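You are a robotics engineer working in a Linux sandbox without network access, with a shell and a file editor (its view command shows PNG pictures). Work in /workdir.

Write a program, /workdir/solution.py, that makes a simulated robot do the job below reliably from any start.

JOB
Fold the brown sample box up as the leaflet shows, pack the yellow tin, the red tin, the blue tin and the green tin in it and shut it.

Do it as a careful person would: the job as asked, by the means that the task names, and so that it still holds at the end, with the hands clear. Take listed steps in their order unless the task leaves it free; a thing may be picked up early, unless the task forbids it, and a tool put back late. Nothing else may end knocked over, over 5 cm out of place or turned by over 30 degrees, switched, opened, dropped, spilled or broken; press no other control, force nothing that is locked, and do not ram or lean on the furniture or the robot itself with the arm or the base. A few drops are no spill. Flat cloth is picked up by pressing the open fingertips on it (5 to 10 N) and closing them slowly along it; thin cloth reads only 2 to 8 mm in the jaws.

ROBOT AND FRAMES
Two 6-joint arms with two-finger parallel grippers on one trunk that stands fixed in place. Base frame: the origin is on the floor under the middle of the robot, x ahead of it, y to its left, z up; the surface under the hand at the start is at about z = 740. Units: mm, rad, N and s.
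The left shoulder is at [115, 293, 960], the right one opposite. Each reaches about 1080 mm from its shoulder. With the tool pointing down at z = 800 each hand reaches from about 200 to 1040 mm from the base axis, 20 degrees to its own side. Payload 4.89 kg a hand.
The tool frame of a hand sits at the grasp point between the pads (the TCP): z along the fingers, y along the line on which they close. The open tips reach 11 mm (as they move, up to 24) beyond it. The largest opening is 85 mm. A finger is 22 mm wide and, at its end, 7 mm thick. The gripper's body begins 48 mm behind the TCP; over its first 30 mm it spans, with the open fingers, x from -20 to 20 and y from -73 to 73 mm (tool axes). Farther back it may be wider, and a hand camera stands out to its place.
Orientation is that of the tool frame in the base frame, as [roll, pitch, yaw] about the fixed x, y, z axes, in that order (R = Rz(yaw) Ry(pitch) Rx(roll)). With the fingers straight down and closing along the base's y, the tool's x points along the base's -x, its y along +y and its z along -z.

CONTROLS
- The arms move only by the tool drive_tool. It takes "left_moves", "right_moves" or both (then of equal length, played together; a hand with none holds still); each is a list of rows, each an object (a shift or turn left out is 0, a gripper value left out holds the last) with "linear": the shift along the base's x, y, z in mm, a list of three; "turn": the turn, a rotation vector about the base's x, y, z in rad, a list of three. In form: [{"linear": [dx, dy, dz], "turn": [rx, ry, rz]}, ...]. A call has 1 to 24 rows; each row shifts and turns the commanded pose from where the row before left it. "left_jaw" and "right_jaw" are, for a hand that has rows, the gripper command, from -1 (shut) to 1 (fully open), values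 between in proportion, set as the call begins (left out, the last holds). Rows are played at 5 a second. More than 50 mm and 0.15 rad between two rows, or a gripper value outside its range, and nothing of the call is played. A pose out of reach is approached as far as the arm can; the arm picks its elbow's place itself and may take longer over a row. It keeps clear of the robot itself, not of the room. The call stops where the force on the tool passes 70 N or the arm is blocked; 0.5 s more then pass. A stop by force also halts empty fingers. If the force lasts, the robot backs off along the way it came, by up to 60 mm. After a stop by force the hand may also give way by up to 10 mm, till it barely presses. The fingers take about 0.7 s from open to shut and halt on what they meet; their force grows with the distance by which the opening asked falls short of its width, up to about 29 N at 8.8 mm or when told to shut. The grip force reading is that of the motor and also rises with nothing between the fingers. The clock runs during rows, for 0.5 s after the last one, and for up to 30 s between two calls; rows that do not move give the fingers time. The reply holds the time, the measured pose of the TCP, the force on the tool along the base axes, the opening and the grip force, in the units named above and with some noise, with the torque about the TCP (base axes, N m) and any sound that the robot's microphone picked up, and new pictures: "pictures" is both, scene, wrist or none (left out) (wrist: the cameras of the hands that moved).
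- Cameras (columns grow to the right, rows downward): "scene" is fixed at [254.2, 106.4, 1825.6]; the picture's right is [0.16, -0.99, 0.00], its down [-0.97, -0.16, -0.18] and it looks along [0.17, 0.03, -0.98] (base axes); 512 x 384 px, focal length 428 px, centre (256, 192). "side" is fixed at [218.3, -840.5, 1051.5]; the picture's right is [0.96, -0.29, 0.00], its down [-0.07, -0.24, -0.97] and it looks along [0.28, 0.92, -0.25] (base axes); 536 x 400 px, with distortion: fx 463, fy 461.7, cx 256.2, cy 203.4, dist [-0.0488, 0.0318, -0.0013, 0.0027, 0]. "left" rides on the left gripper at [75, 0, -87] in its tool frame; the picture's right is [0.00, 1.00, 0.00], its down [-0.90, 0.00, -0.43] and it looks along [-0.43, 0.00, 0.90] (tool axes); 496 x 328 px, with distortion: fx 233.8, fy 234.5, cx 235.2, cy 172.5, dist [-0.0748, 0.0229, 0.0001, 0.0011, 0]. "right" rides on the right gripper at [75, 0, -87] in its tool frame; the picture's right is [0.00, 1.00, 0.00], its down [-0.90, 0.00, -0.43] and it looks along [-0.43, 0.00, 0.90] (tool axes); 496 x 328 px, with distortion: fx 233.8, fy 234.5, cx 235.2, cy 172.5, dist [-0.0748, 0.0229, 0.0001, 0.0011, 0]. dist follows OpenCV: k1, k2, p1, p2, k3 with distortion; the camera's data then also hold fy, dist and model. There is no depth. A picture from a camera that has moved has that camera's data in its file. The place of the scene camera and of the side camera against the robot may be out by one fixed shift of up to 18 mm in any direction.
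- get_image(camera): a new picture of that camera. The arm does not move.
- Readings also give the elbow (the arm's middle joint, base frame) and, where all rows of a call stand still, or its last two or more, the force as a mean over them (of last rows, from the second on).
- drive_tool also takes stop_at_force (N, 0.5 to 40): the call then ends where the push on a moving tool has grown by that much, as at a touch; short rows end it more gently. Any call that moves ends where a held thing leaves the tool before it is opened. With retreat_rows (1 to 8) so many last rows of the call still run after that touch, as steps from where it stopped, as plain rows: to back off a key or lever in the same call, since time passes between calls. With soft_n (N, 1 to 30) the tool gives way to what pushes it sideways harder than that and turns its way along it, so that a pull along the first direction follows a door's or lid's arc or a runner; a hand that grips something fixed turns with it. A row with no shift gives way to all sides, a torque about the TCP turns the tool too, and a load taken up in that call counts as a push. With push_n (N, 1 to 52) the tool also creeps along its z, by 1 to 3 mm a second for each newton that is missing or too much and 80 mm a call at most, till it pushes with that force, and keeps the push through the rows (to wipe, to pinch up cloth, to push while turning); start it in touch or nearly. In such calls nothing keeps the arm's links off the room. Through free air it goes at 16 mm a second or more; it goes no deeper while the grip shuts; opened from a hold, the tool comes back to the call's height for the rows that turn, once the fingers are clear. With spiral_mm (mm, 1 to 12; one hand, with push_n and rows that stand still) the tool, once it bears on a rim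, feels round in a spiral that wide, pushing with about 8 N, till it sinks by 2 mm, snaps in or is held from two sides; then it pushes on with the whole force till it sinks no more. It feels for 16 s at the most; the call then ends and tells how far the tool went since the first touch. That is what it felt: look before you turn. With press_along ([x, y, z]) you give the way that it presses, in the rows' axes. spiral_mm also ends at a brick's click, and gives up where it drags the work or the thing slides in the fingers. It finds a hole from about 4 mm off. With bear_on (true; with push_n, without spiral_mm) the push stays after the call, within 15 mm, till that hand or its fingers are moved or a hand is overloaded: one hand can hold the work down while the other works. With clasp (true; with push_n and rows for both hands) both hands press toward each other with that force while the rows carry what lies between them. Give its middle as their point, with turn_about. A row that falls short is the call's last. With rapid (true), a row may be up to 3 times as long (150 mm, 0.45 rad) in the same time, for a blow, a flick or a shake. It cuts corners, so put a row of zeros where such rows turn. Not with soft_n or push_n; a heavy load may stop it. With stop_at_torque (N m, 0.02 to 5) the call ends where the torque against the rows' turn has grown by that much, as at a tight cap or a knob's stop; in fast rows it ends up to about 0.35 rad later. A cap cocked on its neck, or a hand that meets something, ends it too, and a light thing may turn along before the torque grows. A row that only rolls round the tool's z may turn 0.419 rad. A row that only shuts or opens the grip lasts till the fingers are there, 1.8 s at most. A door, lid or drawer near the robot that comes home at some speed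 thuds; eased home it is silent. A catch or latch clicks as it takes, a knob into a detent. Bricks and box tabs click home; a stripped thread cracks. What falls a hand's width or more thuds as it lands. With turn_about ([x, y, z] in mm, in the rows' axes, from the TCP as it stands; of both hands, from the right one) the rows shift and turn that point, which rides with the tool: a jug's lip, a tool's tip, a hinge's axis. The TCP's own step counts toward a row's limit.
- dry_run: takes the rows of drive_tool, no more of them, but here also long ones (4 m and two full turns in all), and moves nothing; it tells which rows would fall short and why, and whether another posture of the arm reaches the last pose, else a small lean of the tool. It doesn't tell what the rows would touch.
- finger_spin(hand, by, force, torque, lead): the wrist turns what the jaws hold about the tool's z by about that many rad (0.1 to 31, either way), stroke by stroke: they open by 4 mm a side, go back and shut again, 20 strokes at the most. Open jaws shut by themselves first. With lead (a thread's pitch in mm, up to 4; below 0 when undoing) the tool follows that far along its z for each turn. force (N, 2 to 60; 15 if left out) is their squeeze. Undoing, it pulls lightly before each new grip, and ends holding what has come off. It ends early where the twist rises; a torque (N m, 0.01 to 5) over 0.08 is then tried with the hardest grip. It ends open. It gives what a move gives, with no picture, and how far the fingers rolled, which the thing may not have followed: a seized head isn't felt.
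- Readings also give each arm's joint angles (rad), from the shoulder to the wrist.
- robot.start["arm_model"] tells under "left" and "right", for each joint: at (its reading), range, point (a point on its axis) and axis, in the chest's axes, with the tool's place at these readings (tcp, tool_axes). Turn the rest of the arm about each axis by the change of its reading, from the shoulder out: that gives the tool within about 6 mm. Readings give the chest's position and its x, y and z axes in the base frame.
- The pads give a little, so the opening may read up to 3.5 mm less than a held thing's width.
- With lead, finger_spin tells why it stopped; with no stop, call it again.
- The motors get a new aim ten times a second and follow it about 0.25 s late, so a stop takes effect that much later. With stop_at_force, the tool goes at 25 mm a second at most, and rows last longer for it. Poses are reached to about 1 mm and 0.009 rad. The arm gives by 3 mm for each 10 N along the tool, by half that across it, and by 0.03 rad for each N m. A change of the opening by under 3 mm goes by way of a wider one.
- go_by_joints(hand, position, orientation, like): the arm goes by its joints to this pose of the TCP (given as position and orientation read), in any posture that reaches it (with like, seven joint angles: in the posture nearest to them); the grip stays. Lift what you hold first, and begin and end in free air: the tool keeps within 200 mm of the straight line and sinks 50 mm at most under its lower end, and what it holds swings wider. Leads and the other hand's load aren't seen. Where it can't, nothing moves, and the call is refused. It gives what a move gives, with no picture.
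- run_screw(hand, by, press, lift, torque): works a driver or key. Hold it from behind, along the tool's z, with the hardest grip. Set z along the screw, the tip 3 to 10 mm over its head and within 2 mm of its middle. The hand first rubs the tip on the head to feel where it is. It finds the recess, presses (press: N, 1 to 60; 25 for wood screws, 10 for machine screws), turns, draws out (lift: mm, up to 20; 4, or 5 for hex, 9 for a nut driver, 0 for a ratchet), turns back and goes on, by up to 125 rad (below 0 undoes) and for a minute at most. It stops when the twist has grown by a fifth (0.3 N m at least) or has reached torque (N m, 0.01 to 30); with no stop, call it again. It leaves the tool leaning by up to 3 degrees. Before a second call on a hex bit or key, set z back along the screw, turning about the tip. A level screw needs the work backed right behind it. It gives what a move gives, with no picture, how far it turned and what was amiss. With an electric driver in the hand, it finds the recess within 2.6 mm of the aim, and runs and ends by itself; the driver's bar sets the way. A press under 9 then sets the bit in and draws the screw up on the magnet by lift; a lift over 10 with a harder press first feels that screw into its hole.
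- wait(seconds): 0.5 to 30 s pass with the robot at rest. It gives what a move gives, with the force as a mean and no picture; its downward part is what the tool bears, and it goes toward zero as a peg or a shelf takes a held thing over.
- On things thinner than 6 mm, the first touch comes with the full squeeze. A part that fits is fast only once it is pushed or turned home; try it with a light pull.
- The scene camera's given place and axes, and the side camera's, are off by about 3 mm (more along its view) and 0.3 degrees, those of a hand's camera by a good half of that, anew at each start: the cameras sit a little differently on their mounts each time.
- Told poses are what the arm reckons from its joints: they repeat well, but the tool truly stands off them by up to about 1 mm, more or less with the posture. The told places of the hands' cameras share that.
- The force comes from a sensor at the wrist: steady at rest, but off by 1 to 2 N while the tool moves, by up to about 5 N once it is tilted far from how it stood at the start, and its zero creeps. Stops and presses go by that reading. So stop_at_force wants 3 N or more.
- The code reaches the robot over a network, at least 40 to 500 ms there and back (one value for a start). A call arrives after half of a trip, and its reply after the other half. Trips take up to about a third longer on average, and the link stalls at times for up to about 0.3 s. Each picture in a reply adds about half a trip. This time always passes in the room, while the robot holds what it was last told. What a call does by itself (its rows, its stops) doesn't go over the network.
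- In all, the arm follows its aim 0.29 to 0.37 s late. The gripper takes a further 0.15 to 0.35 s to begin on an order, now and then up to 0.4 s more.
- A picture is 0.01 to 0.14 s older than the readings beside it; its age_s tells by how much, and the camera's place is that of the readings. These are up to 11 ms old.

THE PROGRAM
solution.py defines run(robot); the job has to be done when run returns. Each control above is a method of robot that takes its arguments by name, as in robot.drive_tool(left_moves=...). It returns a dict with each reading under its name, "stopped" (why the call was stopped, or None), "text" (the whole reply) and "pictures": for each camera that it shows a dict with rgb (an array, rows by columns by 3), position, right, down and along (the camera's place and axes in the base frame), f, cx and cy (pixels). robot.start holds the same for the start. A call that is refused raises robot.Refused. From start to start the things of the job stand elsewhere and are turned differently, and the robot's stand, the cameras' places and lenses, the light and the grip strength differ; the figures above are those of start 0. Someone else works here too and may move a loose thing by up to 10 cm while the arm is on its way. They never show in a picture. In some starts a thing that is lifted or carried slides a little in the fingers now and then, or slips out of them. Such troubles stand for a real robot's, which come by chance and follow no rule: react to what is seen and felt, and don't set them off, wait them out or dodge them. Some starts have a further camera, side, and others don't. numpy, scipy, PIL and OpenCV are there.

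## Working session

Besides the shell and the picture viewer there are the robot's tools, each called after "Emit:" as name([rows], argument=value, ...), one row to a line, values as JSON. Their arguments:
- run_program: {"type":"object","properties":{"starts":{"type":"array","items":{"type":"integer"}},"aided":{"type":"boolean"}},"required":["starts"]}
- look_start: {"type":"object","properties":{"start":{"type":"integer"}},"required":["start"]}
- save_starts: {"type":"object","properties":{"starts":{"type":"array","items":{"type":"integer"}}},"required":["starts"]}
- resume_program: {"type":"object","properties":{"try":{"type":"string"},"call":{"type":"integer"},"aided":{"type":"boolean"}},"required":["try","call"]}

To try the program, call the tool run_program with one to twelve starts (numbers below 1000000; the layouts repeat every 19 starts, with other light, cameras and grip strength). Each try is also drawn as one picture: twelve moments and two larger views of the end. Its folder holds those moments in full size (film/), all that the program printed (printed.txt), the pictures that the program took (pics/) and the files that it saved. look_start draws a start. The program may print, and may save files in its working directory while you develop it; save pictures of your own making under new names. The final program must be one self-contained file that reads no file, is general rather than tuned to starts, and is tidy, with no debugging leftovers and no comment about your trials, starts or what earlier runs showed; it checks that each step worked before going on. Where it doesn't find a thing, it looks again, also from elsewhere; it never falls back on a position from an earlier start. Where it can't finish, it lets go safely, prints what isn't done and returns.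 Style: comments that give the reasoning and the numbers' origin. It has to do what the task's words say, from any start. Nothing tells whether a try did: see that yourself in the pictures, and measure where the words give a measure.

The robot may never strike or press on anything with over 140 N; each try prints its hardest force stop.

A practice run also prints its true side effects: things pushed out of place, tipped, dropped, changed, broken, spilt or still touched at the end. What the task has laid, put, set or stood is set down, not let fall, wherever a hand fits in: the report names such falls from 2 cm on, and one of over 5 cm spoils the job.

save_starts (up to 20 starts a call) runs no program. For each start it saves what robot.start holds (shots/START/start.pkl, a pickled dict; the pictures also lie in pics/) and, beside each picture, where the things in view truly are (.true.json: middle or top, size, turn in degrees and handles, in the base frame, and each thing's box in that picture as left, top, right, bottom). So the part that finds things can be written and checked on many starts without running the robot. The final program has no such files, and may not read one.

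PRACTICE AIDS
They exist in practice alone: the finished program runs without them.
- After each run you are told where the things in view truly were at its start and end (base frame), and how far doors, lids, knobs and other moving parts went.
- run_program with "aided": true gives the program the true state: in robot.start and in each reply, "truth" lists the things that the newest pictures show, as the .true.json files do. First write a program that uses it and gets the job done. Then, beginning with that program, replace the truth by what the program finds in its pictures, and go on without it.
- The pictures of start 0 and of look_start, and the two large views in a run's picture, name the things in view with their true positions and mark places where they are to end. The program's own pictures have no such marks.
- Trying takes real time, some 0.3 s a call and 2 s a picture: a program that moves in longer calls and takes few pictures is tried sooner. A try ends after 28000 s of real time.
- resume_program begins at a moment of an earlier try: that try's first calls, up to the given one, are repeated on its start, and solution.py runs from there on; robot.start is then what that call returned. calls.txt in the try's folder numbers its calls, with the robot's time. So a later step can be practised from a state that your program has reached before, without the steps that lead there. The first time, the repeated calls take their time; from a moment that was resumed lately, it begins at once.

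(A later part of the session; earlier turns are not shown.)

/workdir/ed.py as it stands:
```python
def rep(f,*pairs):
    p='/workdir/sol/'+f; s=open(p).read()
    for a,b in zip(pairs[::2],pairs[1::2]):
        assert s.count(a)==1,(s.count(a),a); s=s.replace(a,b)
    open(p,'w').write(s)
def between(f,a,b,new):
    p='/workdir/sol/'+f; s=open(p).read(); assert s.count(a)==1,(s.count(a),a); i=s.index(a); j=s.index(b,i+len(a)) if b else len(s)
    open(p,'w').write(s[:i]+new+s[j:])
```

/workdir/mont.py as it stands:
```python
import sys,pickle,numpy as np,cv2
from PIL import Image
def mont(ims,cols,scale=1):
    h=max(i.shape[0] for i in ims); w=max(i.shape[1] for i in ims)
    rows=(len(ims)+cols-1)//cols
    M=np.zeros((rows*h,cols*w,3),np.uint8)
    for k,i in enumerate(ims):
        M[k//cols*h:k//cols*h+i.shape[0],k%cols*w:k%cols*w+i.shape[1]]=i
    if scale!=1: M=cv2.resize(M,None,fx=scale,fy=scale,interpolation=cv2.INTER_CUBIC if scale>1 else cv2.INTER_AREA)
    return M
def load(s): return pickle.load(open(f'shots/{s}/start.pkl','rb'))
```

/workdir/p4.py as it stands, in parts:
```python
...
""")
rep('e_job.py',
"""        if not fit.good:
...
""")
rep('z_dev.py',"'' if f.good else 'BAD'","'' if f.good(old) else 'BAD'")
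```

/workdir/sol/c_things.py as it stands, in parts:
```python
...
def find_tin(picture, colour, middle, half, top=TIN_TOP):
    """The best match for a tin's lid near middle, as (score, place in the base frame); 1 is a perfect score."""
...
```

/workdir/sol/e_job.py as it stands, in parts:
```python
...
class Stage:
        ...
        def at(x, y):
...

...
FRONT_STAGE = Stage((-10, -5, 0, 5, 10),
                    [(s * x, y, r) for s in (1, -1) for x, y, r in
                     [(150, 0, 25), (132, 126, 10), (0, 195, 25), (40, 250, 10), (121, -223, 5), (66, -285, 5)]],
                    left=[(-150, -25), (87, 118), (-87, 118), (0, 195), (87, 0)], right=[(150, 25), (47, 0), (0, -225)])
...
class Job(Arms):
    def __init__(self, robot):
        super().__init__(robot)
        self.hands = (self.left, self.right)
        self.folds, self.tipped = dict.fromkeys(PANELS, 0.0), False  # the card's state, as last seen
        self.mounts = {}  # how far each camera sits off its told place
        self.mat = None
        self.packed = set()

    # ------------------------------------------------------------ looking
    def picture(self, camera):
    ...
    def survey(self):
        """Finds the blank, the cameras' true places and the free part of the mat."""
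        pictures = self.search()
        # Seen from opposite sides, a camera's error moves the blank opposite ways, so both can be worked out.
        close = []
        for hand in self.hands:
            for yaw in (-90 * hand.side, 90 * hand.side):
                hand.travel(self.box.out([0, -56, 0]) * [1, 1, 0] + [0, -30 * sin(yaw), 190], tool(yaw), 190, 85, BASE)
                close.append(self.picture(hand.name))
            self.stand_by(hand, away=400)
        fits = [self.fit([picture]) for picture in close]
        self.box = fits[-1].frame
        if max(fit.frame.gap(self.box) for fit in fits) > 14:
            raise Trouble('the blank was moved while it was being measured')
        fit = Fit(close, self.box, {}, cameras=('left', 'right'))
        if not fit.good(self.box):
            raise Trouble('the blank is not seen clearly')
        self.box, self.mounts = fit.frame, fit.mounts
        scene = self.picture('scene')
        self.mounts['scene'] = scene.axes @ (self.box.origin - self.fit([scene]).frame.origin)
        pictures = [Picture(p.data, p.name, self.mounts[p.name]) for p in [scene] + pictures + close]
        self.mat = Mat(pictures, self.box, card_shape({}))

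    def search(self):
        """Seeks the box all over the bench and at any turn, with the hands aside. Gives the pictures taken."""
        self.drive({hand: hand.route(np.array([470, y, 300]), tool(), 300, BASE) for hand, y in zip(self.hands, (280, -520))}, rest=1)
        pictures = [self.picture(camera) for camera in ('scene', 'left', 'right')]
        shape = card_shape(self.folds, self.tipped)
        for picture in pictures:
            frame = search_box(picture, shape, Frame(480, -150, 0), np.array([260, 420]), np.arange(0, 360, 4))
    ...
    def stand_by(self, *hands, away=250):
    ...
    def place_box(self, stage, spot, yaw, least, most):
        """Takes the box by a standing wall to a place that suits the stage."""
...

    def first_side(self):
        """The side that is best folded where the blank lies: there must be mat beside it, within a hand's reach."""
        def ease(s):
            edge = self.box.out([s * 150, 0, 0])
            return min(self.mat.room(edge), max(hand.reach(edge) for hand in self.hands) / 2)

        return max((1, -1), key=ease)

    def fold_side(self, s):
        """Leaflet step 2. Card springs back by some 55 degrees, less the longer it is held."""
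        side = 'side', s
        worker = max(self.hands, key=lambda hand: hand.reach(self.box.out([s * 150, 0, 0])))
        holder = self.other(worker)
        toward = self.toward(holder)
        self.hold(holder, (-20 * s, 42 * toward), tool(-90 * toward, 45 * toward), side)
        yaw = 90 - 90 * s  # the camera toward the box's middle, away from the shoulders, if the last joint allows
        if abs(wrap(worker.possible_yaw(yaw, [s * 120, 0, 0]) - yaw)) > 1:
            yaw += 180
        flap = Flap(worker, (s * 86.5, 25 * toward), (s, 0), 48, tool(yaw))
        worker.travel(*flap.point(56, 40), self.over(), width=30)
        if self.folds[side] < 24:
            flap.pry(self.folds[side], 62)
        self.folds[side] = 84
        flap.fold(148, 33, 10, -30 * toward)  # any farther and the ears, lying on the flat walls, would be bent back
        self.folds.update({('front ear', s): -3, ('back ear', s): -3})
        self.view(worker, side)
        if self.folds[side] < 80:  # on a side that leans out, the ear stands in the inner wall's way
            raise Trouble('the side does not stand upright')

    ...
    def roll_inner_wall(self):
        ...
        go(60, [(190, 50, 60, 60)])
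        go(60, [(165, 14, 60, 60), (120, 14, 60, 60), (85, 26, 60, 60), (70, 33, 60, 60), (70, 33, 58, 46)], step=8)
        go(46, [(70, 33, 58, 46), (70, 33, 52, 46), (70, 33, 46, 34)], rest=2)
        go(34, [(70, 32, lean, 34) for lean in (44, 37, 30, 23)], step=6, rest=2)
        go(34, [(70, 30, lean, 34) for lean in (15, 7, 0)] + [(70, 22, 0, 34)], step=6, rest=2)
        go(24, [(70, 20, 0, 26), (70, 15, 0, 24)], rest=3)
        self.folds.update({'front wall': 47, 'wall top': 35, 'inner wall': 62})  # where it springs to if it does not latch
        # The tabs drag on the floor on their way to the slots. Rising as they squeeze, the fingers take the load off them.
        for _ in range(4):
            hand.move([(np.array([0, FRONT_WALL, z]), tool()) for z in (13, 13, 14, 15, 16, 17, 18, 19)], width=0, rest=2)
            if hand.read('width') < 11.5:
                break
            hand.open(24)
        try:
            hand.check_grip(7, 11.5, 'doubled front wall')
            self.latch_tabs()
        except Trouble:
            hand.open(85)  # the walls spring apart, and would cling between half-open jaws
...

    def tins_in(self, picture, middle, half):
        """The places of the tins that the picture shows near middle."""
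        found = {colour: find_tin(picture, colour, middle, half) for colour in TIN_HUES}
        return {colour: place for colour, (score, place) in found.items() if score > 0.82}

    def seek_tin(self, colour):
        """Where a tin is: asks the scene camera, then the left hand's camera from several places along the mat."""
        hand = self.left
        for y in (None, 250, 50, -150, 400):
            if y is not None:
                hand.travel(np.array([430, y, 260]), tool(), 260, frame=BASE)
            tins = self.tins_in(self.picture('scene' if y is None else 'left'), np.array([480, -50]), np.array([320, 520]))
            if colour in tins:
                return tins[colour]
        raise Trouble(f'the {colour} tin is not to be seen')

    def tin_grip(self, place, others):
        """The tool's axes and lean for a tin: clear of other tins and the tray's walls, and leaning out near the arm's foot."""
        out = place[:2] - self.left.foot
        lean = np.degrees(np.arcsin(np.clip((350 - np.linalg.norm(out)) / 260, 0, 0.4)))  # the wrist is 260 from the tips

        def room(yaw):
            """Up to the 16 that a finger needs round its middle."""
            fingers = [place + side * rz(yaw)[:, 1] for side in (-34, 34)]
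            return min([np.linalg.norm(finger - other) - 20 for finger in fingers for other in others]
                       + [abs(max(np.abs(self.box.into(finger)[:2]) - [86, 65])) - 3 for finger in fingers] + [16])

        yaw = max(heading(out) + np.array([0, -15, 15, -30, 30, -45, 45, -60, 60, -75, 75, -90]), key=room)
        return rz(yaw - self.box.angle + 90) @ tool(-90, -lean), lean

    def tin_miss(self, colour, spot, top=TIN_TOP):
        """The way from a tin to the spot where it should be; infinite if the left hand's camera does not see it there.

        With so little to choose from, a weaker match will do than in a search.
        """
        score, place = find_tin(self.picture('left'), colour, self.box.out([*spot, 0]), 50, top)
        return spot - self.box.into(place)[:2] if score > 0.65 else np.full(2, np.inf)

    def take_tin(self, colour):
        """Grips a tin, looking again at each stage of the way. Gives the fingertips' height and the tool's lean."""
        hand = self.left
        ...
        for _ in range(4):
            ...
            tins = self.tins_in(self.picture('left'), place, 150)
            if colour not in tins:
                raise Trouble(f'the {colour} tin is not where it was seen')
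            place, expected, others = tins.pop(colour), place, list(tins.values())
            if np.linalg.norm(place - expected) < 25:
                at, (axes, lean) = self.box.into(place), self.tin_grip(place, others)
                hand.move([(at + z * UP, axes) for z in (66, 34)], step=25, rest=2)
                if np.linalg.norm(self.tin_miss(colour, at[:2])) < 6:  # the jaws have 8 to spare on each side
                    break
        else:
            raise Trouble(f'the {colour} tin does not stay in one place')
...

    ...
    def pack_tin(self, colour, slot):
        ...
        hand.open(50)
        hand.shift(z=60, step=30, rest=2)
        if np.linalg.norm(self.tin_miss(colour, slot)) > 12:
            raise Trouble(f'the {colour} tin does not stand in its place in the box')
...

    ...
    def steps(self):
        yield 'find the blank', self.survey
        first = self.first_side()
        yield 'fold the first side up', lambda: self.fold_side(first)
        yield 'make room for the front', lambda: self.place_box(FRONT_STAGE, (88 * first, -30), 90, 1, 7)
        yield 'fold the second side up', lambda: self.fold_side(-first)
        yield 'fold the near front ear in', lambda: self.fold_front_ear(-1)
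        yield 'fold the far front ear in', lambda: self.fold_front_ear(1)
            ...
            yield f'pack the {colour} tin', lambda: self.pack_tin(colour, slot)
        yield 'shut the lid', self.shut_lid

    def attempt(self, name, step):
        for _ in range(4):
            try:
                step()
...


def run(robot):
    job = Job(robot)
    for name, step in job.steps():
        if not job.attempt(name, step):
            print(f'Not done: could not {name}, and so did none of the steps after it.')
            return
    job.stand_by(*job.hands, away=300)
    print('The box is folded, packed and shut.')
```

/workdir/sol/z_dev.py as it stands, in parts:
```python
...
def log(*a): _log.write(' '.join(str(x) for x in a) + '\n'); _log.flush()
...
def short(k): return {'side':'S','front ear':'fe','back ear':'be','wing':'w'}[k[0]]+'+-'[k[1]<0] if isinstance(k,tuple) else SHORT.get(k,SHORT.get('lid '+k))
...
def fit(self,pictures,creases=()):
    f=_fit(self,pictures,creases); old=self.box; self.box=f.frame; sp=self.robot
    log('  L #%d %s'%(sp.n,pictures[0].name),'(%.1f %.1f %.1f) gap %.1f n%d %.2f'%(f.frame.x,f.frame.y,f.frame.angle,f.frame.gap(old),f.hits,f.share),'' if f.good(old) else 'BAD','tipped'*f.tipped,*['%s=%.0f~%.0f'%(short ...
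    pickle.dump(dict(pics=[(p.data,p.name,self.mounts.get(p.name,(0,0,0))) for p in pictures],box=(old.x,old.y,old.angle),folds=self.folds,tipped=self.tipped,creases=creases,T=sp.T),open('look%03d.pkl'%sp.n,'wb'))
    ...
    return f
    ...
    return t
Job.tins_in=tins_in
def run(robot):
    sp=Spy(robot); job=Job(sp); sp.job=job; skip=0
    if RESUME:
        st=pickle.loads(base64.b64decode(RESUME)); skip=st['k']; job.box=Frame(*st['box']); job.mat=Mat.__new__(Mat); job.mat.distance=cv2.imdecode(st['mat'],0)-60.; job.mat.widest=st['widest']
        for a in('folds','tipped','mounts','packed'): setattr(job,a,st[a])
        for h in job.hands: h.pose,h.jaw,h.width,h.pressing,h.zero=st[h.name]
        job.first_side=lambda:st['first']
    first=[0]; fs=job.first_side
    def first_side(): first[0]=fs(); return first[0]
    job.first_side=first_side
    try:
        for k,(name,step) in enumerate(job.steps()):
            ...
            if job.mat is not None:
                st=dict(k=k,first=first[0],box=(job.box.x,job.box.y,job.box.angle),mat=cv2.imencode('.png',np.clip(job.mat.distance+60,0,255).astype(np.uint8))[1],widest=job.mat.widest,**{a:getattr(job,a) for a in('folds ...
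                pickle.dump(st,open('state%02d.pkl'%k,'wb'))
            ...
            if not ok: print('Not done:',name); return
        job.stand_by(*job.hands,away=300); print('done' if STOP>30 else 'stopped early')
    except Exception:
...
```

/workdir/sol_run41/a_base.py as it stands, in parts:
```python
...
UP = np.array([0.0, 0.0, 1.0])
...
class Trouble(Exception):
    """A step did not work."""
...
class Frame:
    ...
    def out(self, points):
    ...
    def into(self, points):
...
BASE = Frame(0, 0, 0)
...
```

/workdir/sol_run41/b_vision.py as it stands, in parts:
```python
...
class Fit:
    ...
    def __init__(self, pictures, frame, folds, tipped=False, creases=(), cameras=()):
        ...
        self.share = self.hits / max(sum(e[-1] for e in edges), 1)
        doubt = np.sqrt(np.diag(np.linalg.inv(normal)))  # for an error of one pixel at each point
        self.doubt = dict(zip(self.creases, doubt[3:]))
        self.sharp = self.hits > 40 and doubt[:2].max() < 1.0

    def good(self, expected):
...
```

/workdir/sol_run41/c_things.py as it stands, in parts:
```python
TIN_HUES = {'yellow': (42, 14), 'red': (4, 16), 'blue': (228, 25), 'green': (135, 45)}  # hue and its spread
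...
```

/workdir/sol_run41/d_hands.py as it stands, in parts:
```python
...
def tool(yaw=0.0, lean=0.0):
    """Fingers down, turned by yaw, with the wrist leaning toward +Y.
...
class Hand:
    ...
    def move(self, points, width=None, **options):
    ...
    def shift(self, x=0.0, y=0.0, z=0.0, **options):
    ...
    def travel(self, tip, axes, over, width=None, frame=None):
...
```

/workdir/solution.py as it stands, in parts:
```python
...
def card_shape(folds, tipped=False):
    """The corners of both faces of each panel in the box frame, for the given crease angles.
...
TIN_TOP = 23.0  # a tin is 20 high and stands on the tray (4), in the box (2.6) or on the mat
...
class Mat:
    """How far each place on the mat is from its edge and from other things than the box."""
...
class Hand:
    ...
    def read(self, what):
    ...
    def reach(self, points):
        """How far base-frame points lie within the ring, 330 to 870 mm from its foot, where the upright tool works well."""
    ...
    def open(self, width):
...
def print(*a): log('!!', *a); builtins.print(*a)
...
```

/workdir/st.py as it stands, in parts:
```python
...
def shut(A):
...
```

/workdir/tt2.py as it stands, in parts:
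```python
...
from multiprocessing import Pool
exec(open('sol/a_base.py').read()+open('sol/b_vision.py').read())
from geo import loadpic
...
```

```bash
cd /workdir; python - <<'E'
from ed import *
between('e_job.py',"    def tins_in(self","    def tin_grip(",'''    def tins_in(self, picture, middle, half):
        """The places of the tins that the picture shows near middle. Other things on the bench score up to 0.65."""
        found = {colour: find_tin(picture, colour, middle, half) for colour in TIN_HUES}
        return {colour: place for colour, (score, place) in found.items() if score > 0.7}

    def seek_tin(self, colour):
        """Where a tin is. Each place of the left hand gives its own camera a new view, and frees another part of the scene camera's."""
        for y in (None, 400, 200, 0):
            if y is not None:
                self.left.travel(np.array([450, y, 260]), tool(-90), 260, frame=BASE)
            for camera in ('scene',) if y is None else ('left', 'scene'):
                tins = self.tins_in(self.picture(camera), np.array([480, -50]), np.array([320, 520]))
                if colour in tins:
                    return tins[colour]
        raise Trouble(f'the {colour} tin is not to be seen')

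''')
rep('e_job.py',"if score > 0.65 else np.full(2, np.inf)","if score > 0.6 else np.full(2, np.inf)",
'''            if colour not in tins:
                raise Trouble(f'the {colour} tin is not where it was seen')
            place, expected, others = tins.pop(colour), place, list(tins.values())
            if np.linalg.norm(place - expected) < 25:
                at, (axes, lean) = self.box.into(place), self.tin_grip(place, others)
                hand.move([(at + z * UP, axes) for z in (66, 34)], step=25, rest=2)
                if np.linalg.norm(self.tin_miss(colour, at[:2])) < 6:  # the jaws have 8 to spare on each side
                    break
''','''            place, expected, others = tins.pop(colour, place), place, list(tins.values())
            if np.linalg.norm(place - expected) > 25:
                continue
            # Just over the tin, the hand shades its lid from the lamp's glare.
            at, (axes, lean) = self.box.into(place), self.tin_grip(place, others)
            hand.move([(at + z * UP, axes) for z in (66, 34)], step=25, rest=2)
            miss = self.tin_miss(colour, at[:2])
            if np.linalg.norm(miss) < 6:  # the jaws have 8 to spare on each side
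                break
            place = self.box.out(at - [*miss, 0]) if np.isfinite(miss).all() else self.seek_tin(colour)
''',
"hand.shift(z=60, step=30, rest=2)\n        if np.linalg.norm(self.tin_miss","hand.shift(z=25, rest=2)\n        if np.linalg.norm(self.tin_miss",
'''        for _ in range(4):
            hand.travel(self.box.into(place) + 100''','''        for _ in range(5):
            hand.travel(self.box.into(place) + 100''')
E
cat mock.py | head -70
```

```text
# kinematic smoke test: no physics, vision stubbed; checks rows, reach ring and joint 6
import sys,os,inspect
from mont import load
import tv
from kin import Kin,clearance
os.makedirs('/tmp/mk',exist_ok=True)
src=''.join(open('/workdir/sol/'+f).read() for f in sorted(os.listdir('/workdir/sol')) if f[0] in'abcde')
exec(compile(src,'solution.py','exec'))
class R:
    class Refused(Exception): pass
    def __init__(s,st): s.start=st; s.r=dict(st); s.t=0; s.n=0; s.pics=0; s.worst={}; s.q6={}; s.name=''; s.K={n:Kin(st,n) for n in('left','right')}; s.near={}; [k.ik(np.array(st[n+'_position']),k.R0) for n,k in s.K.items()]
    def drive_tool(s,**k):
        r=s.r=dict(s.r); r['stopped']=None; s.n+=1; fn=[f.function for f in inspect.stack(0)]; r['text']='click' if 'latch_tabs' in fn and 'touch' in fn or s.job.clicks==1 else ''
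        for h in s.job.hands:
            rows=k.get(h.name+'_moves')
            if not rows: continue
            assert 1<=len(rows)<=24 and -1<=k[h.name+'_jaw']<=1
            p=np.array(r[h.name+'_position'],float); M=Rotation.from_euler('xyz',r[h.name+'_orientation'])
            for row in rows:
                assert np.linalg.norm(row['linear'])<=50 and np.linalg.norm(row['turn'])<=.15,row
                p=p+row['linear']; M=Rotation.from_rotvec(row['turn'])*M
                if 'stop_at_force' in k and p[2]<740+tip_reach(h.width)+.5: break
                A=M.as_matrix(); w=p-236*A[:,2]; m=h.reach(w)
                ac=np.cross(-UP,A[:,2]); ln=ac/max(np.linalg.norm(ac),1e-9)*np.arccos(np.clip(-A[2,2],-1,1)); yaw=heading((Rotation.from_rotvec(-ln).as_matrix()@A@DOWN)[:,0])
                q=s.q6[h.name]=wrap(yaw-h.mid_yaw(w),s.q6.get(h.name,0))
                K=s.K[h.name]; K.ik(p,A); s.cnt=getattr(s,'cnt',0)+1
                if K.err>3 or (K.q<K.rng[:,0]).any() or (K.q>K.rng[:,1]).any(): s.worst[(s.name,h.name[0],'ik')]=(round(K.err),[int(i) for i in np.where((K.q<K.rng[:,0])|(K.q>K.rng[:,1]))[0]])
                if ('left_moves' in k)!=('right_moves' in k) and (s.cnt%2 or row is rows[-1]):
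                    c=clearance(s.K['left'],s.K['right'])
                    if c[0]<s.near.get(s.name,(NEAR,))[0]: s.near[s.name]=(round(c[0]),c[1],c[2],fn[3] if fn[2] in('move','travel','shift') else fn[2])
                if m<-28: key=(s.name,h.name[0],'r'); s.worst[key]=max(s.worst.get(key,0),round(-m)); 
                if abs(q)>171: s.worst[(s.name,h.name[0],'q6')]=round(q)
            r[h.name+'_position']=p.tolist(); r[h.name+'_orientation']=M.as_euler('xyz').tolist()
            w=(k[h.name+'_jaw']+1)*42.5
            r[h.name+'_width']=w if w>0 else 40 if 'pack_tin' in fn else 9.5 if s.job.folds['inner wall']>50 and 'fold_ear' not in fn else 3
            if 'bear_on' in k: r[h.name+'_still pressing with']=30
        s.t+=len(rows or k['left_moves'])*.2+.9
        if 'stop_at_force' in k: r['stopped']='the force changed by as much'
        return r
    def wait(s,seconds): s.t+=seconds; return s.r
    def get_image(s,camera): s.pics+=1; return s.start
NEAR=float(os.environ.get('NEAR',25))
def main(n):
    st=load(n); T=tv.truth(n); b=T['brown sample box']; r=R(st); job=Job(r); r.job=job
    true=Frame(*b['centre'][:2],b['yaw']+180)
    def survey():
        job.box=true; job.search_=None
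        job.mat=Mat([Picture(st['pictures'][c],c) for c in('scene','left','right')],true,card_shape({}))
    job.survey=survey; job.look=lambda *a:(job.picture('left'),0)[1]; job.picture=lambda c:r.get_image(c)
    job.tins_in=lambda *a:{c:job.box.out([*sl,0]) if c in job.packed else np.array([*T[c+' tin']['centre'][:2],740]) for c,sl in zip(TIN_HUES,SLOTS)}
    job.set_tin_down=lambda *a:None
    Flap.push=lambda s:12; Hand.force=lambda s:np.array([5,5,5.]); o=''
    for name,step in job.steps():
        r.name=name.replace('fold the ',''); step()
        if 'room' in name: S=FRONT_STAGE if 'front' in name else BACK_STAGE; o+=' -> (%.0f %.0f %.0f) m%.0f'%(job.box.x,job.box.y,job.box.angle,S.margin(job,job.box.origin[:2],job.box.angle))
        if name=='find the blank': o='%d (%.0f %.0f %.0f) first %d'%(n,true.x,true.y,true.angle,job.first_side())
    print(o,'t%.0f calls %d pics %d'%(r.t,r.n,r.pics),r.worst,r.near)
for n in map(int,sys.argv[1:] or range(19)): main(n)
```

```bash
cd /workdir; sed -i "s/    job.set_tin_down=lambda \*a:None/    job.set_tin_down=lambda *a:None; job.tin_miss=lambda *a:np.zeros(2)/" mock.py; time NEAR=20 python mock.py 2>&1 | cut -c1-260; ./mk final; python -m pyflakes solution.py 2>&1 | head; python - <<'E'
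import ast,re
s=open('/workdir/solution.py').read(); t=ast.parse(s)
names=[n.name for n in ast.walk(t) if isinstance(n,(ast.FunctionDef,ast.ClassDef))]+[x.id for n in t.body if isinstance(n,ast.Assign) for y in n.targets for x in ast.walk(y) if isinstance(x,ast.Name)]
print([n for n in names if len(re.findall(r'\b'+n+r'\b',s))<2])
attrs=set(re.findall(r'self\.(\w+)',s)); print([a for a in attrs if len(re.findall(r'\.'+a+r'\b',s))<2 and 'def '+a not in s])
print(max(map(len,s.split('\n'))),sum(len(l)>130 for l in s.split('\n')))
E
```

```text
0 (468 -100 -7) first 1 -> (468 -100 -7) m25 -> (460 -90 5) m25 t721 calls 273 pics 46 {} {'far back ear in': (4, 'w3', 'cam', 'fold_ear'), 'far wing in': (5, 'cam', 'w2', 'fold'), 'flap in': (19, 'cam', 'w3', 'fold')}
1 (547 -184 -31) first -1 -> (510 -255 10) m20 -> (495 -140 5) m26 t743 calls 281 pics 48 {('crease the wall top', 'l', 'ik'): (0, [2]), ('crease the wall top', 'l', 'r'): 30, ('roll the inner wall over', 'l', 'ik'): (0, [2]), ('make room for the back', 'l', '
2 (352 -148 146) first -1 -> (400 -150 5) m25 -> (390 -50 5) m25 t746 calls 280 pics 48 {} {'far back ear in': (3, 'w3', 'cam', 'fold_ear'), 'far wing in': (6, 'cam', 'w2', 'fold'), 'flap in': (19, 'cam', 'w3', 'fold')}
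3 (570 -190 9) first -1 -> (550 -190 -10) m18 -> (525 -125 5) m25 t743 calls 281 pics 48 {} {'far back ear in': (3, 'w3', 'cam', 'fold_ear'), 'far wing in': (4, 'cam', 'w2', 'fold'), 'flap in': (19, 'cam', 'w3', 'fold')}
4 (498 -213 33) first 1 -> (525 -215 10) m15 -> (505 -55 5) m25 t739 calls 279 pics 48 {} {'far back ear in': (4, 'w3', 'cam', 'fold_ear'), 'far wing in': (6, 'cam', 'w2', 'fold'), 'flap in': (19, 'cam', 'w3', 'fold')}
5 (555 -56 15) first -1 -> (525 -80 10) m26 -> (515 -75 5) m25 t744 calls 281 pics 48 {} {'far back ear in': (3, 'w3', 'cam', 'fold_ear'), 'far wing in': (6, 'cam', 'w2', 'fold'), 'flap in': (19, 'cam', 'w3', 'fold')}
6 (482 -109 -19) first 1 -> (495 -140 10) m25 -> (490 -80 10) m25 t737 calls 281 pics 48 {} {'far back ear in': (4, 'w3', 'cam', 'fold_ear'), 'far wing in': (4, 'cam', 'w2', 'fold'), 'flap in': (19, 'cam', 'w3', 'fold')}
7 (417 -208 -28) first 1 -> (485 -210 -10) m25 -> (465 -140 10) m27 t743 calls 281 pics 48 {} {'far back ear in': (4, 'w3', 'cam', 'fold_ear'), 'far wing in': (3, 'cam', 'w2', 'fold'), 'flap in': (19, 'cam', 'w3', 'fold')}
8 (425 -185 -4) first 1 -> (505 -185 -10) m25 -> (485 -145 5) m26 t741 calls 281 pics 48 {} {'far back ear in': (4, 'w3', 'cam', 'fold_ear'), 'far wing in': (4, 'cam', 'w2', 'fold'), 'flap in': (19, 'cam', 'w3', 'fold')}
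9 (501 -57 7) first -1 -> (470 -80 -10) m25 -> (455 -35 5) m25 t731 calls 279 pics 48 {} {'far back ear in': (3, 'w3', 'cam', 'fold_ear'), 'far wing in': (6, 'cam', 'w2', 'fold'), 'flap in': (19, 'cam', 'w3', 'fold')}
10 (425 -120 32) first 1 -> (445 -120 -5) m25 -> (445 -80 5) m25 t740 calls 281 pics 48 {} {'far back ear in': (3, 'w3', 'cam', 'fold_ear'), 'far wing in': (5, 'cam', 'w2', 'fold'), 'flap in': (19, 'cam', 'w3', 'fold')}
11 (557 -168 4) first 1 -> (557 -168 4) m20 -> (530 -120 5) m25 t725 calls 273 pics 46 {} {'far back ear in': (3, 'w3', 'cam', 'fold_ear'), 'far wing in': (4, 'cam', 'w2', 'fold'), 'flap in': (19, 'cam', 'w3', 'fold')}
12 (352 -167 -4) first 1 -> (435 -205 10) m15 -> (415 -85 5) m17 t738 calls 281 pics 48 {} {'far back ear in': (4, 'w3', 'cam', 'fold_ear'), 'far wing in': (5, 'cam', 'w2', 'fold'), 'flap in': (19, 'cam', 'w3', 'fold')}
13 (496 -197 16) first 1 -> (515 -215 10) m25 -> (495 -140 5) m26 t747 calls 281 pics 48 {} {'far back ear in': (4, 'w3', 'cam', 'fold_ear'), 'far wing in': (4, 'cam', 'w2', 'fold'), 'flap in': (19, 'cam', 'w3', 'fold')}
14 (391 -167 -21) first 1 -> (405 -165 5) m25 -> (405 -65 5) m25 t728 calls 279 pics 48 {} {'far back ear in': (4, 'w3', 'cam', 'fold_ear'), 'far wing in': (6, 'cam', 'w2', 'fold'), 'flap in': (19, 'cam', 'w3', 'fold')}
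15 (391 -80 29) first 1 -> (405 -80 0) m25 -> (405 -40 5) m25 t732 calls 279 pics 48 {} {'far back ear in': (4, 'w3', 'cam', 'fold_ear'), 'far wing in': (6, 'cam', 'w2', 'fold'), 'flap in': (19, 'cam', 'w3', 'fold')}
16 (518 -197 23) first 1 -> (545 -200 10) m25 -> (525 -125 5) m25 t748 calls 281 pics 48 {} {'far back ear in': (4, 'w3', 'cam', 'fold_ear'), 'far wing in': (4, 'cam', 'w2', 'fold'), 'flap in': (19, 'cam', 'w3', 'fold')}
17 (489 -264 -16) first 1 -> (555 -205 10) m25 -> (530 -120 5) m25 t745 calls 281 pics 48 {} {'far back ear in': (4, 'w3', 'cam', 'fold_ear'), 'far wing in': (5, 'cam', 'w2', 'fold'), 'flap in': (19, 'cam', 'w3', 'fold')}
18 (437 -200 -3) first 1 -> (510 -220 5) m25 -> (505 -105 5) m27 t741 calls 281 pics 48 {} {'far back ear in': (3, 'w3', 'cam', 'fold_ear'), 'far wing in': (5, 'cam', 'w2', 'fold'), 'flap in': (19, 'cam', 'w3', 'fold')}
1311 solution.py
python3.13: No module named pyflakes
[]
['doubt']
149 14
real	1m17.661s
user	1m17.531s
sys	0m0.236s
```

```bash
cd /workdir; python - <<'E'
from ed import *
rep('b_vision.py','''        doubt = np.sqrt(np.diag(np.linalg.inv(normal)))  # for an error of one pixel at each point
        self.doubt = dict(zip(self.creases, doubt[3:]))
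        self.sharp = self.hits > 40 and doubt[:2].max() < 1.0
''','''        doubt = np.sqrt(np.diag(np.linalg.inv(normal))[:2])  # of the place, for an error of one pixel at each point
        self.sharp = self.hits > 40 and doubt.max() < 1.0
''')
rep('e_job.py','''        self.mat = None
        self.packed''','''        self.mat = None
        self.first = 1  # the sign of X of the side that is folded first
        self.packed''',
'''        self.mat = Mat(pictures, self.box, card_shape({}))
''','''        self.mat = Mat(pictures, self.box, card_shape({}))
        self.first = max((1, -1), key=self.ease_of_side)

    def ease_of_side(self, s):
        """The first side is folded where the blank lies: there must be mat beside it, within a hand's reach."""
        edge = self.box.out([s * 150, 0, 0])
        return min(self.mat.room(edge), max(hand.reach(edge) for hand in self.hands) / 2)
''',
'''        first = self.first_side()
        yield 'fold the first side up', lambda: self.fold_side(first)
        yield 'make room for the front', lambda: self.place_box(FRONT_STAGE, (88 * first, -30), 90, 1, 7)
        yield 'fold the second side up', lambda: self.fold_side(-first)
''','''        yield 'fold the first side up', lambda: self.fold_side(self.first)
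        yield 'make room for the front', lambda: self.place_box(FRONT_STAGE, (88 * self.first, -30), 90, 1, 7)
        yield 'fold the second side up', lambda: self.fold_side(-self.first)
''',
'''        yield 'shut the lid', self.shut_lid
''','''        yield 'shut the lid', self.shut_lid
        yield 'take the hands clear', lambda: self.stand_by(*self.hands, away=300)
''',
'''    def attempt(self, name, step):
''','''    def attempt(self, name, step):
        """Every step begins by looking, so after a trouble it can simply be begun again."""
''')
between('e_job.py',"    def first_side(self):","    def fold_side(","")
between('e_job.py',"def run(robot):",None,'''def run(robot):
    job = Job(robot)
    steps = job.steps()
    for name, step in steps:
        if not job.attempt(name, step):
            print('Not done: ' + '; '.join([name] + [later for later, _ in steps][:-1]) + '.')
            return
    print('The box is folded, packed and shut.')
''')
rep('z_dev.py',"'%s=%.0f~%.0f'%(short(c),f.folds[c],f.doubt[c])","'%s=%.0f~0'%(short(c),f.folds[c])",
'''        job.first_side=lambda:st['first']
    first=[0]; fs=job.first_side
    def first_side(): first[0]=fs(); return first[0]
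    job.first_side=first_side
''','''        job.first=st['first']
''',"first=first[0]","first=job.first","job.stand_by(*job.hands,away=300); print(","print(",
"Job.tins_in=tins_in\n",'''Job.tins_in=tins_in
_ft=find_tin
def find_tin(picture,colour,middle,half,top=TIN_TOP):
    r=_ft(picture,colour,middle,half,top)
    if np.max(half)==50: log('  close',colour,'%.2f'%r[0],(r[1]-middle)[:2])
    return r
''')
E
sed -i "s/job.first_side()/job.first/; s/card_shape({}))$/card_shape({})); job.first=max((1,-1),key=job.ease_of_side)/" mock.py; python mock.py 2 | cut -c1-200; ./mk final; awk 'length>130{print FILENAME": "FNR": "length}' solution.py | tr '\n' ' '
```

```text
2 (352 -148 146) first -1 -> (400 -150 5) m25 -> (390 -50 5) m25 t748 calls 281 pics 48 {} {'far back ear in': (3, 'w3', 'cam', 'fold_ear'), 'far wing in': (6, 'cam', 'w2', 'fold'), 'flap in': (19, 'c
1310 solution.py
solution.py: 150: 143 solution.py: 308: 131 solution.py: 313: 137 solution.py: 329: 140 solution.py: 362: 131 solution.py: 534: 149 solution.py: 536: 135 solution.py: 613: 135 solution.py: 621: 134 solution.py: 730: 134 solution.py: 860: 131 solution.py: 957: 136 solution.py: 1015: 137 solution.py: 1127: 136 
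```

Emit:
run_program(starts=[200,201,202,203,204,205,206,207,208,209,210,211])

```text
start 200: the program ran to its end; ended at 1079 s after 470 calls; force stops 0; side effects: none; picture: runs/043_start200/film.png
truly, at the start (base frame, mm): brown sample box middle [425.0, -120.0, 741.0], turned -148.0 degrees; yellow tin middle [304.0, 288.0, 754.0], turned -116.0 degrees; brown sample box inside top [426.0, -122.0, 743.0], turned -148.0 degrees; red tin middle [374.0, 297.0, 754.0], turned -102.0 degrees; blue tin middle [442.0, 275.0, 754.0], turned -88.0 degrees; green tin middle [512.0, 284.0, 754.0], turned -73.0 degrees; sample box leaflet middle [775.0, -135.0, 873.0], turned -79.0 degrees; brown sample box left side middle [519.0, -62.0, 741.0], turned to 0.0 degrees (shut 90.0, open 0.0); brown sample box left back ear middle [568.0, -141.0, 741.0], turned to 0.0 degrees (shut 90.0, open 0.0); brown sample box back wall middle [474.0, -200.0, 741.0], turned to -0.0 degrees (shut 90.0, open 0.0); checked towel middle [726.0, 243.0, 760.0], its own corners [[769.0, 124.0, 741.0], [818.0, 179.0, 741.0], [619.0, 341.0, 743.0], [737.0, 235.0, 785.0]], 22% lying open; brown sample box left front ear middle [469.0, 19.0, 741.0], turned to -0.0 degrees (shut 90.0, open 0.0); brown sample box left lid wing middle [607.0, -225.0, 741.0], turned to 0.0 degrees (shut 90.0, open 0.0); sample tray middle [408.0, 286.0, 744.0], turned -95.0 degrees; brown sample box front wall middle [376.0, -41.0, 741.0], turned to -0.0 degrees (shut 90.0, open 0.0); brown sample box lid middle [520.0, -274.0, 741.0], turned to 0.0 degrees (shut 90.0, open 0.0)
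truly, at the end (base frame, mm): brown sample box middle [452.0, -99.0, 741.0], turned -174.0 degrees; yellow tin middle [486.0, -126.0, 753.0], turned -171.0 degrees; brown sample box inside top [453.0, -100.0, 743.0], turned -174.0 degrees; red tin middle [421.0, -131.0, 753.0], turned -162.0 degrees; blue tin middle [480.0, -73.0, 753.0], turned -150.0 degrees; green tin middle [417.0, -79.0, 753.0], turned -141.0 degrees; brown sample box wall top middle [446.0, -33.0, 789.0], turned to 90.7 degrees (shut 90.0, open 0.0); sample tray middle [408.0, 286.0, 744.0], turned -96.0 degrees; brown sample box back wall middle [459.0, -168.0, 766.0], turned to 87.3 degrees (shut 90.0, open 0.0); brown sample box left front ear middle [503.0, -27.0, 765.0], turned to 89.6 degrees (shut 90.0, open 0.0); brown sample box front wall middle [446.0, -30.0, 766.0], turned to 89.5 degrees (shut 90.0, open 0.0); brown sample box right back ear middle [399.0, -170.0, 766.0], turned to 89.4 degrees (shut 90.0, open 0.0); brown sample box lid flap middle [447.0, -41.0, 772.0], turned to 86.5 degrees (shut 90.0, open 0.0); brown sample box inner wall middle [446.0, -36.0, 766.0], turned to 89.8 degrees (shut 90.0, open 0.0); brown sample box left back ear middle [518.0, -158.0, 765.0], turned to 89.4 degrees (shut 90.0, open 0.0); brown sample box right front ear middle [389.0, -39.0, 766.0], turned to 89.6 degrees (shut 90.0, open 0.0)
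truly, parts that move: brown sample box left side turns from 90 (shut) to 0 (open) degrees: 0 at the start, 0 to 139.9 on the way, 90.6 at the end; brown sample box left back ear turns from 90 (shut) to 0 (open) degrees: 0 at the start, -11.1 to 158.5 on the way, 89.4 at the end; brown sample box back wall turns from 90 (shut) to 0 (open) degrees: -0 at the start, -1.1 to 90.7 on the way, 87.3 at the end; brown sample box left front ear turns from 90 (shut) to 0 (open) degrees: -0 at the start, -11.2 to 160.5 on the way, 89.6 at the end; brown sample box left lid wing turns from 90 (shut) to 0 (open) degrees: 0 at the start, 0 to 172 on the way, 97.7 at the end; brown sample box front wall turns from 90 (shut) to 0 (open) degrees: -0 at the start, -0.1 to 90.6 on the way, 89.5 at the end; brown sample box lid turns from 90 (shut) to 0 (open) degrees: 0 at the start, -0.5 to 92 on the way, 91.7 at the end; brown sample box right lid wing turns from 90 (shut) to 0 (open) degrees: 0 at the start, 0 to 172 on the way, 97.2 at the end
Trying to shut the lid: the lid is not shut
Trying to shut the lid: the lid is not shut
Trying to shut the lid: the lid is not shut
Trying to shut the lid: the lid is not shut
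Not done: shut the lid.

start 201: the program ran to its end; ended at 911 s after 388 calls; force stops 0; side effects: none; picture: runs/043_start201/film.png
truly, at the start (base frame, mm): brown sample box middle [557.0, -168.0, 741.0], turned -176.0 degrees; yellow tin middle [402.0, 31.0, 754.0], turned -21.0 degrees; brown sample box inside top [557.0, -170.0, 743.0], turned -176.0 degrees; red tin middle [387.0, 101.0, 754.0], turned -7.0 degrees; blue tin middle [403.0, 169.0, 754.0], turned 7.0 degrees; green tin middle [388.0, 239.0, 754.0], turned 21.0 degrees; brown sample box back wall middle [563.0, -261.0, 741.0], turned to -0.0 degrees (shut 90.0, open 0.0); brown sample box left side middle [667.0, -160.0, 741.0], turned to 0.0 degrees (shut 90.0, open 0.0); brown sample box left back ear middle [673.0, -253.0, 741.0], turned to 0.0 degrees (shut 90.0, open 0.0); brown sample box front wall middle [550.0, -75.0, 741.0], turned to -0.0 degrees (shut 90.0, open 0.0); brown sample box right side middle [446.0, -175.0, 741.0], turned to 0.0 degrees (shut 90.0, open 0.0); brown sample box right back ear middle [453.0, -268.0, 741.0], turned to 0.0 degrees (shut 90.0, open 0.0); brown sample box lid middle [569.0, -349.0, 741.0], turned to 0.0 degrees (shut 90.0, open 0.0); brown sample box left front ear middle [660.0, -66.0, 741.0], turned to -0.0 degrees (shut 90.0, open 0.0); brown sample box wall top middle [548.0, -47.0, 741.0], turned to -0.0 degrees (shut 90.0, open 0.0); brown sample box left lid wing middle [669.0, -345.0, 741.0], turned to 0.0 degrees (shut 90.0, open 0.0)
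truly, at the end (base frame, mm): brown sample box middle [543.0, -115.0, 741.0], turned -174.0 degrees; yellow tin middle [577.0, -139.0, 753.0], turned -57.0 degrees; brown sample box inside top [543.0, -117.0, 743.0], turned -174.0 degrees; red tin middle [514.0, -147.0, 753.0], turned -46.0 degrees; blue tin middle [572.0, -90.0, 753.0], turned -35.0 degrees; green tin middle [507.0, -96.0, 753.0], turned -34.0 degrees; sample tray middle [395.0, 135.0, 744.0], turned -1.0 degrees; brown sample box right back ear middle [491.0, -187.0, 766.0], turned to 89.4 degrees (shut 90.0, open 0.0); brown sample box wall top middle [536.0, -50.0, 789.0], turned to 94.0 degrees (shut 90.0, open 0.0); brown sample box front wall middle [536.0, -47.0, 766.0], turned to 89.4 degrees (shut 90.0, open 0.0); brown sample box back wall middle [550.0, -185.0, 766.0], turned to 87.3 degrees (shut 90.0, open 0.0); brown sample box right front ear middle [479.0, -56.0, 766.0], turned to 89.6 degrees (shut 90.0, open 0.0); brown sample box inner wall middle [536.0, -54.0, 765.0], turned to 85.1 degrees (shut 90.0, open 0.0); brown sample box lid flap middle [537.0, -58.0, 771.0], turned to 87.5 degrees (shut 90.0, open 0.0); brown sample box left front ear middle [593.0, -44.0, 765.0], turned to 89.6 degrees (shut 90.0, open 0.0); brown sample box left back ear middle [609.0, -175.0, 765.0], turned to 89.4 degrees (shut 90.0, open 0.0)
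truly, parts that move: brown sample box back wall turns from 90 (shut) to 0 (open) degrees: -0 at the start, -0.6 to 90.6 on the way, 87.3 at the end; brown sample box left side turns from 90 (shut) to 0 (open) degrees: 0 at the start, 0 to 140.6 on the way, 90.3 at the end; brown sample box left back ear turns from 90 (shut) to 0 (open) degrees: 0 at the start, -12.6 to 159 on the way, 89.4 at the end; brown sample box front wall turns from 90 (shut) to 0 (open) degrees: -0 at the start, -0.1 to 90.8 on the way, 89.4 at the end; brown sample box right side turns from 90 (shut) to 0 (open) degrees: 0 at the start, 0 to 138.3 on the way, 89.7 at the end; brown sample box right back ear turns from 90 (shut) to 0 (open) degrees: 0 at the start, -7.8 to 159.1 on the way, 89.4 at the end; brown sample box lid turns from 90 (shut) to 0 (open) degrees: 0 at the start, -0.7 to 91.9 on the way, 91.9 at the end; brown sample box left front ear turns from 90 (shut) to 0 (open) degrees: -0 at the start, -12.6 to 160.1 on the way, 89.6 at the end
The box is folded, packed and shut.

start 202: the program ran to its end; ended at 904 s after 384 calls; force stops 0; side effects: none; picture: runs/043_start202/film.png
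truly, at the start (base frame, mm): brown sample box middle [352.0, -167.0, 741.0], turned 176.0 degrees; yellow tin middle [333.0, 205.0, 754.0], turned -150.0 degrees; brown sample box inside top [352.0, -169.0, 743.0], turned 176.0 degrees; red tin middle [396.0, 172.0, 754.0], turned -136.0 degrees; blue tin middle [438.0, 116.0, 754.0], turned -122.0 degrees; green tin middle [502.0, 84.0, 754.0], turned -108.0 degrees; sample box leaflet middle [710.0, -230.0, 873.0], turned -90.0 degrees; checked towel middle [726.0, 143.0, 760.0], its own corners [[769.0, 24.0, 741.0], [818.0, 79.0, 741.0], [619.0, 241.0, 743.0], [737.0, 135.0, 785.0]], 22% lying open; brown sample box left side middle [462.0, -174.0, 741.0], turned to -0.0 degrees (shut 90.0, open 0.0); brown sample box left front ear middle [468.0, -80.0, 741.0], turned to -0.0 degrees (shut 90.0, open 0.0); brown sample box left back ear middle [456.0, -267.0, 741.0], turned to 0.0 degrees (shut 90.0, open 0.0); sample tray middle [417.0, 144.0, 744.0], turned -130.0 degrees; brown sample box left lid wing middle [439.0, -357.0, 741.0], turned to 0.0 degrees (shut 90.0, open 0.0); brown sample box front wall middle [358.0, -74.0, 741.0], turned to -0.0 degrees (shut 90.0, open 0.0); brown sample box back wall middle [346.0, -260.0, 741.0], turned to -0.0 degrees (shut 90.0, open 0.0); brown sample box wall top middle [360.0, -47.0, 741.0], turned to -0.0 degrees (shut 90.0, open 0.0)
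truly, at the end (base frame, mm): brown sample box middle [424.0, -94.0, 741.0], turned -174.0 degrees; yellow tin middle [457.0, -120.0, 753.0], turned 164.0 degrees; brown sample box inside top [424.0, -96.0, 743.0], turned -174.0 degrees; red tin middle [393.0, -125.0, 753.0], turned 176.0 degrees; blue tin middle [451.0, -68.0, 753.0], turned -167.0 degrees; green tin middle [387.0, -75.0, 753.0], turned -155.0 degrees; sample tray middle [417.0, 144.0, 744.0], turned -130.0 degrees; brown sample box back wall middle [431.0, -164.0, 766.0], turned to 87.3 degrees (shut 90.0, open 0.0); brown sample box wall top middle [417.0, -28.0, 790.0], turned to 88.0 degrees (shut 90.0, open 0.0); brown sample box left front ear middle [474.0, -23.0, 765.0], turned to 89.6 degrees (shut 90.0, open 0.0); brown sample box left back ear middle [489.0, -154.0, 765.0], turned to 89.4 degrees (shut 90.0, open 0.0); brown sample box front wall middle [417.0, -25.0, 766.0], turned to 89.4 degrees (shut 90.0, open 0.0); brown sample box right back ear middle [371.0, -166.0, 766.0], turned to 89.4 degrees (shut 90.0, open 0.0); brown sample box inner wall middle [418.0, -32.0, 766.0], turned to 91.1 degrees (shut 90.0, open 0.0); brown sample box lid flap middle [418.0, -37.0, 772.0], turned to 87.9 degrees (shut 90.0, open 0.0); brown sample box right front ear middle [360.0, -34.0, 766.0], turned to 89.6 degrees (shut 90.0, open 0.0)
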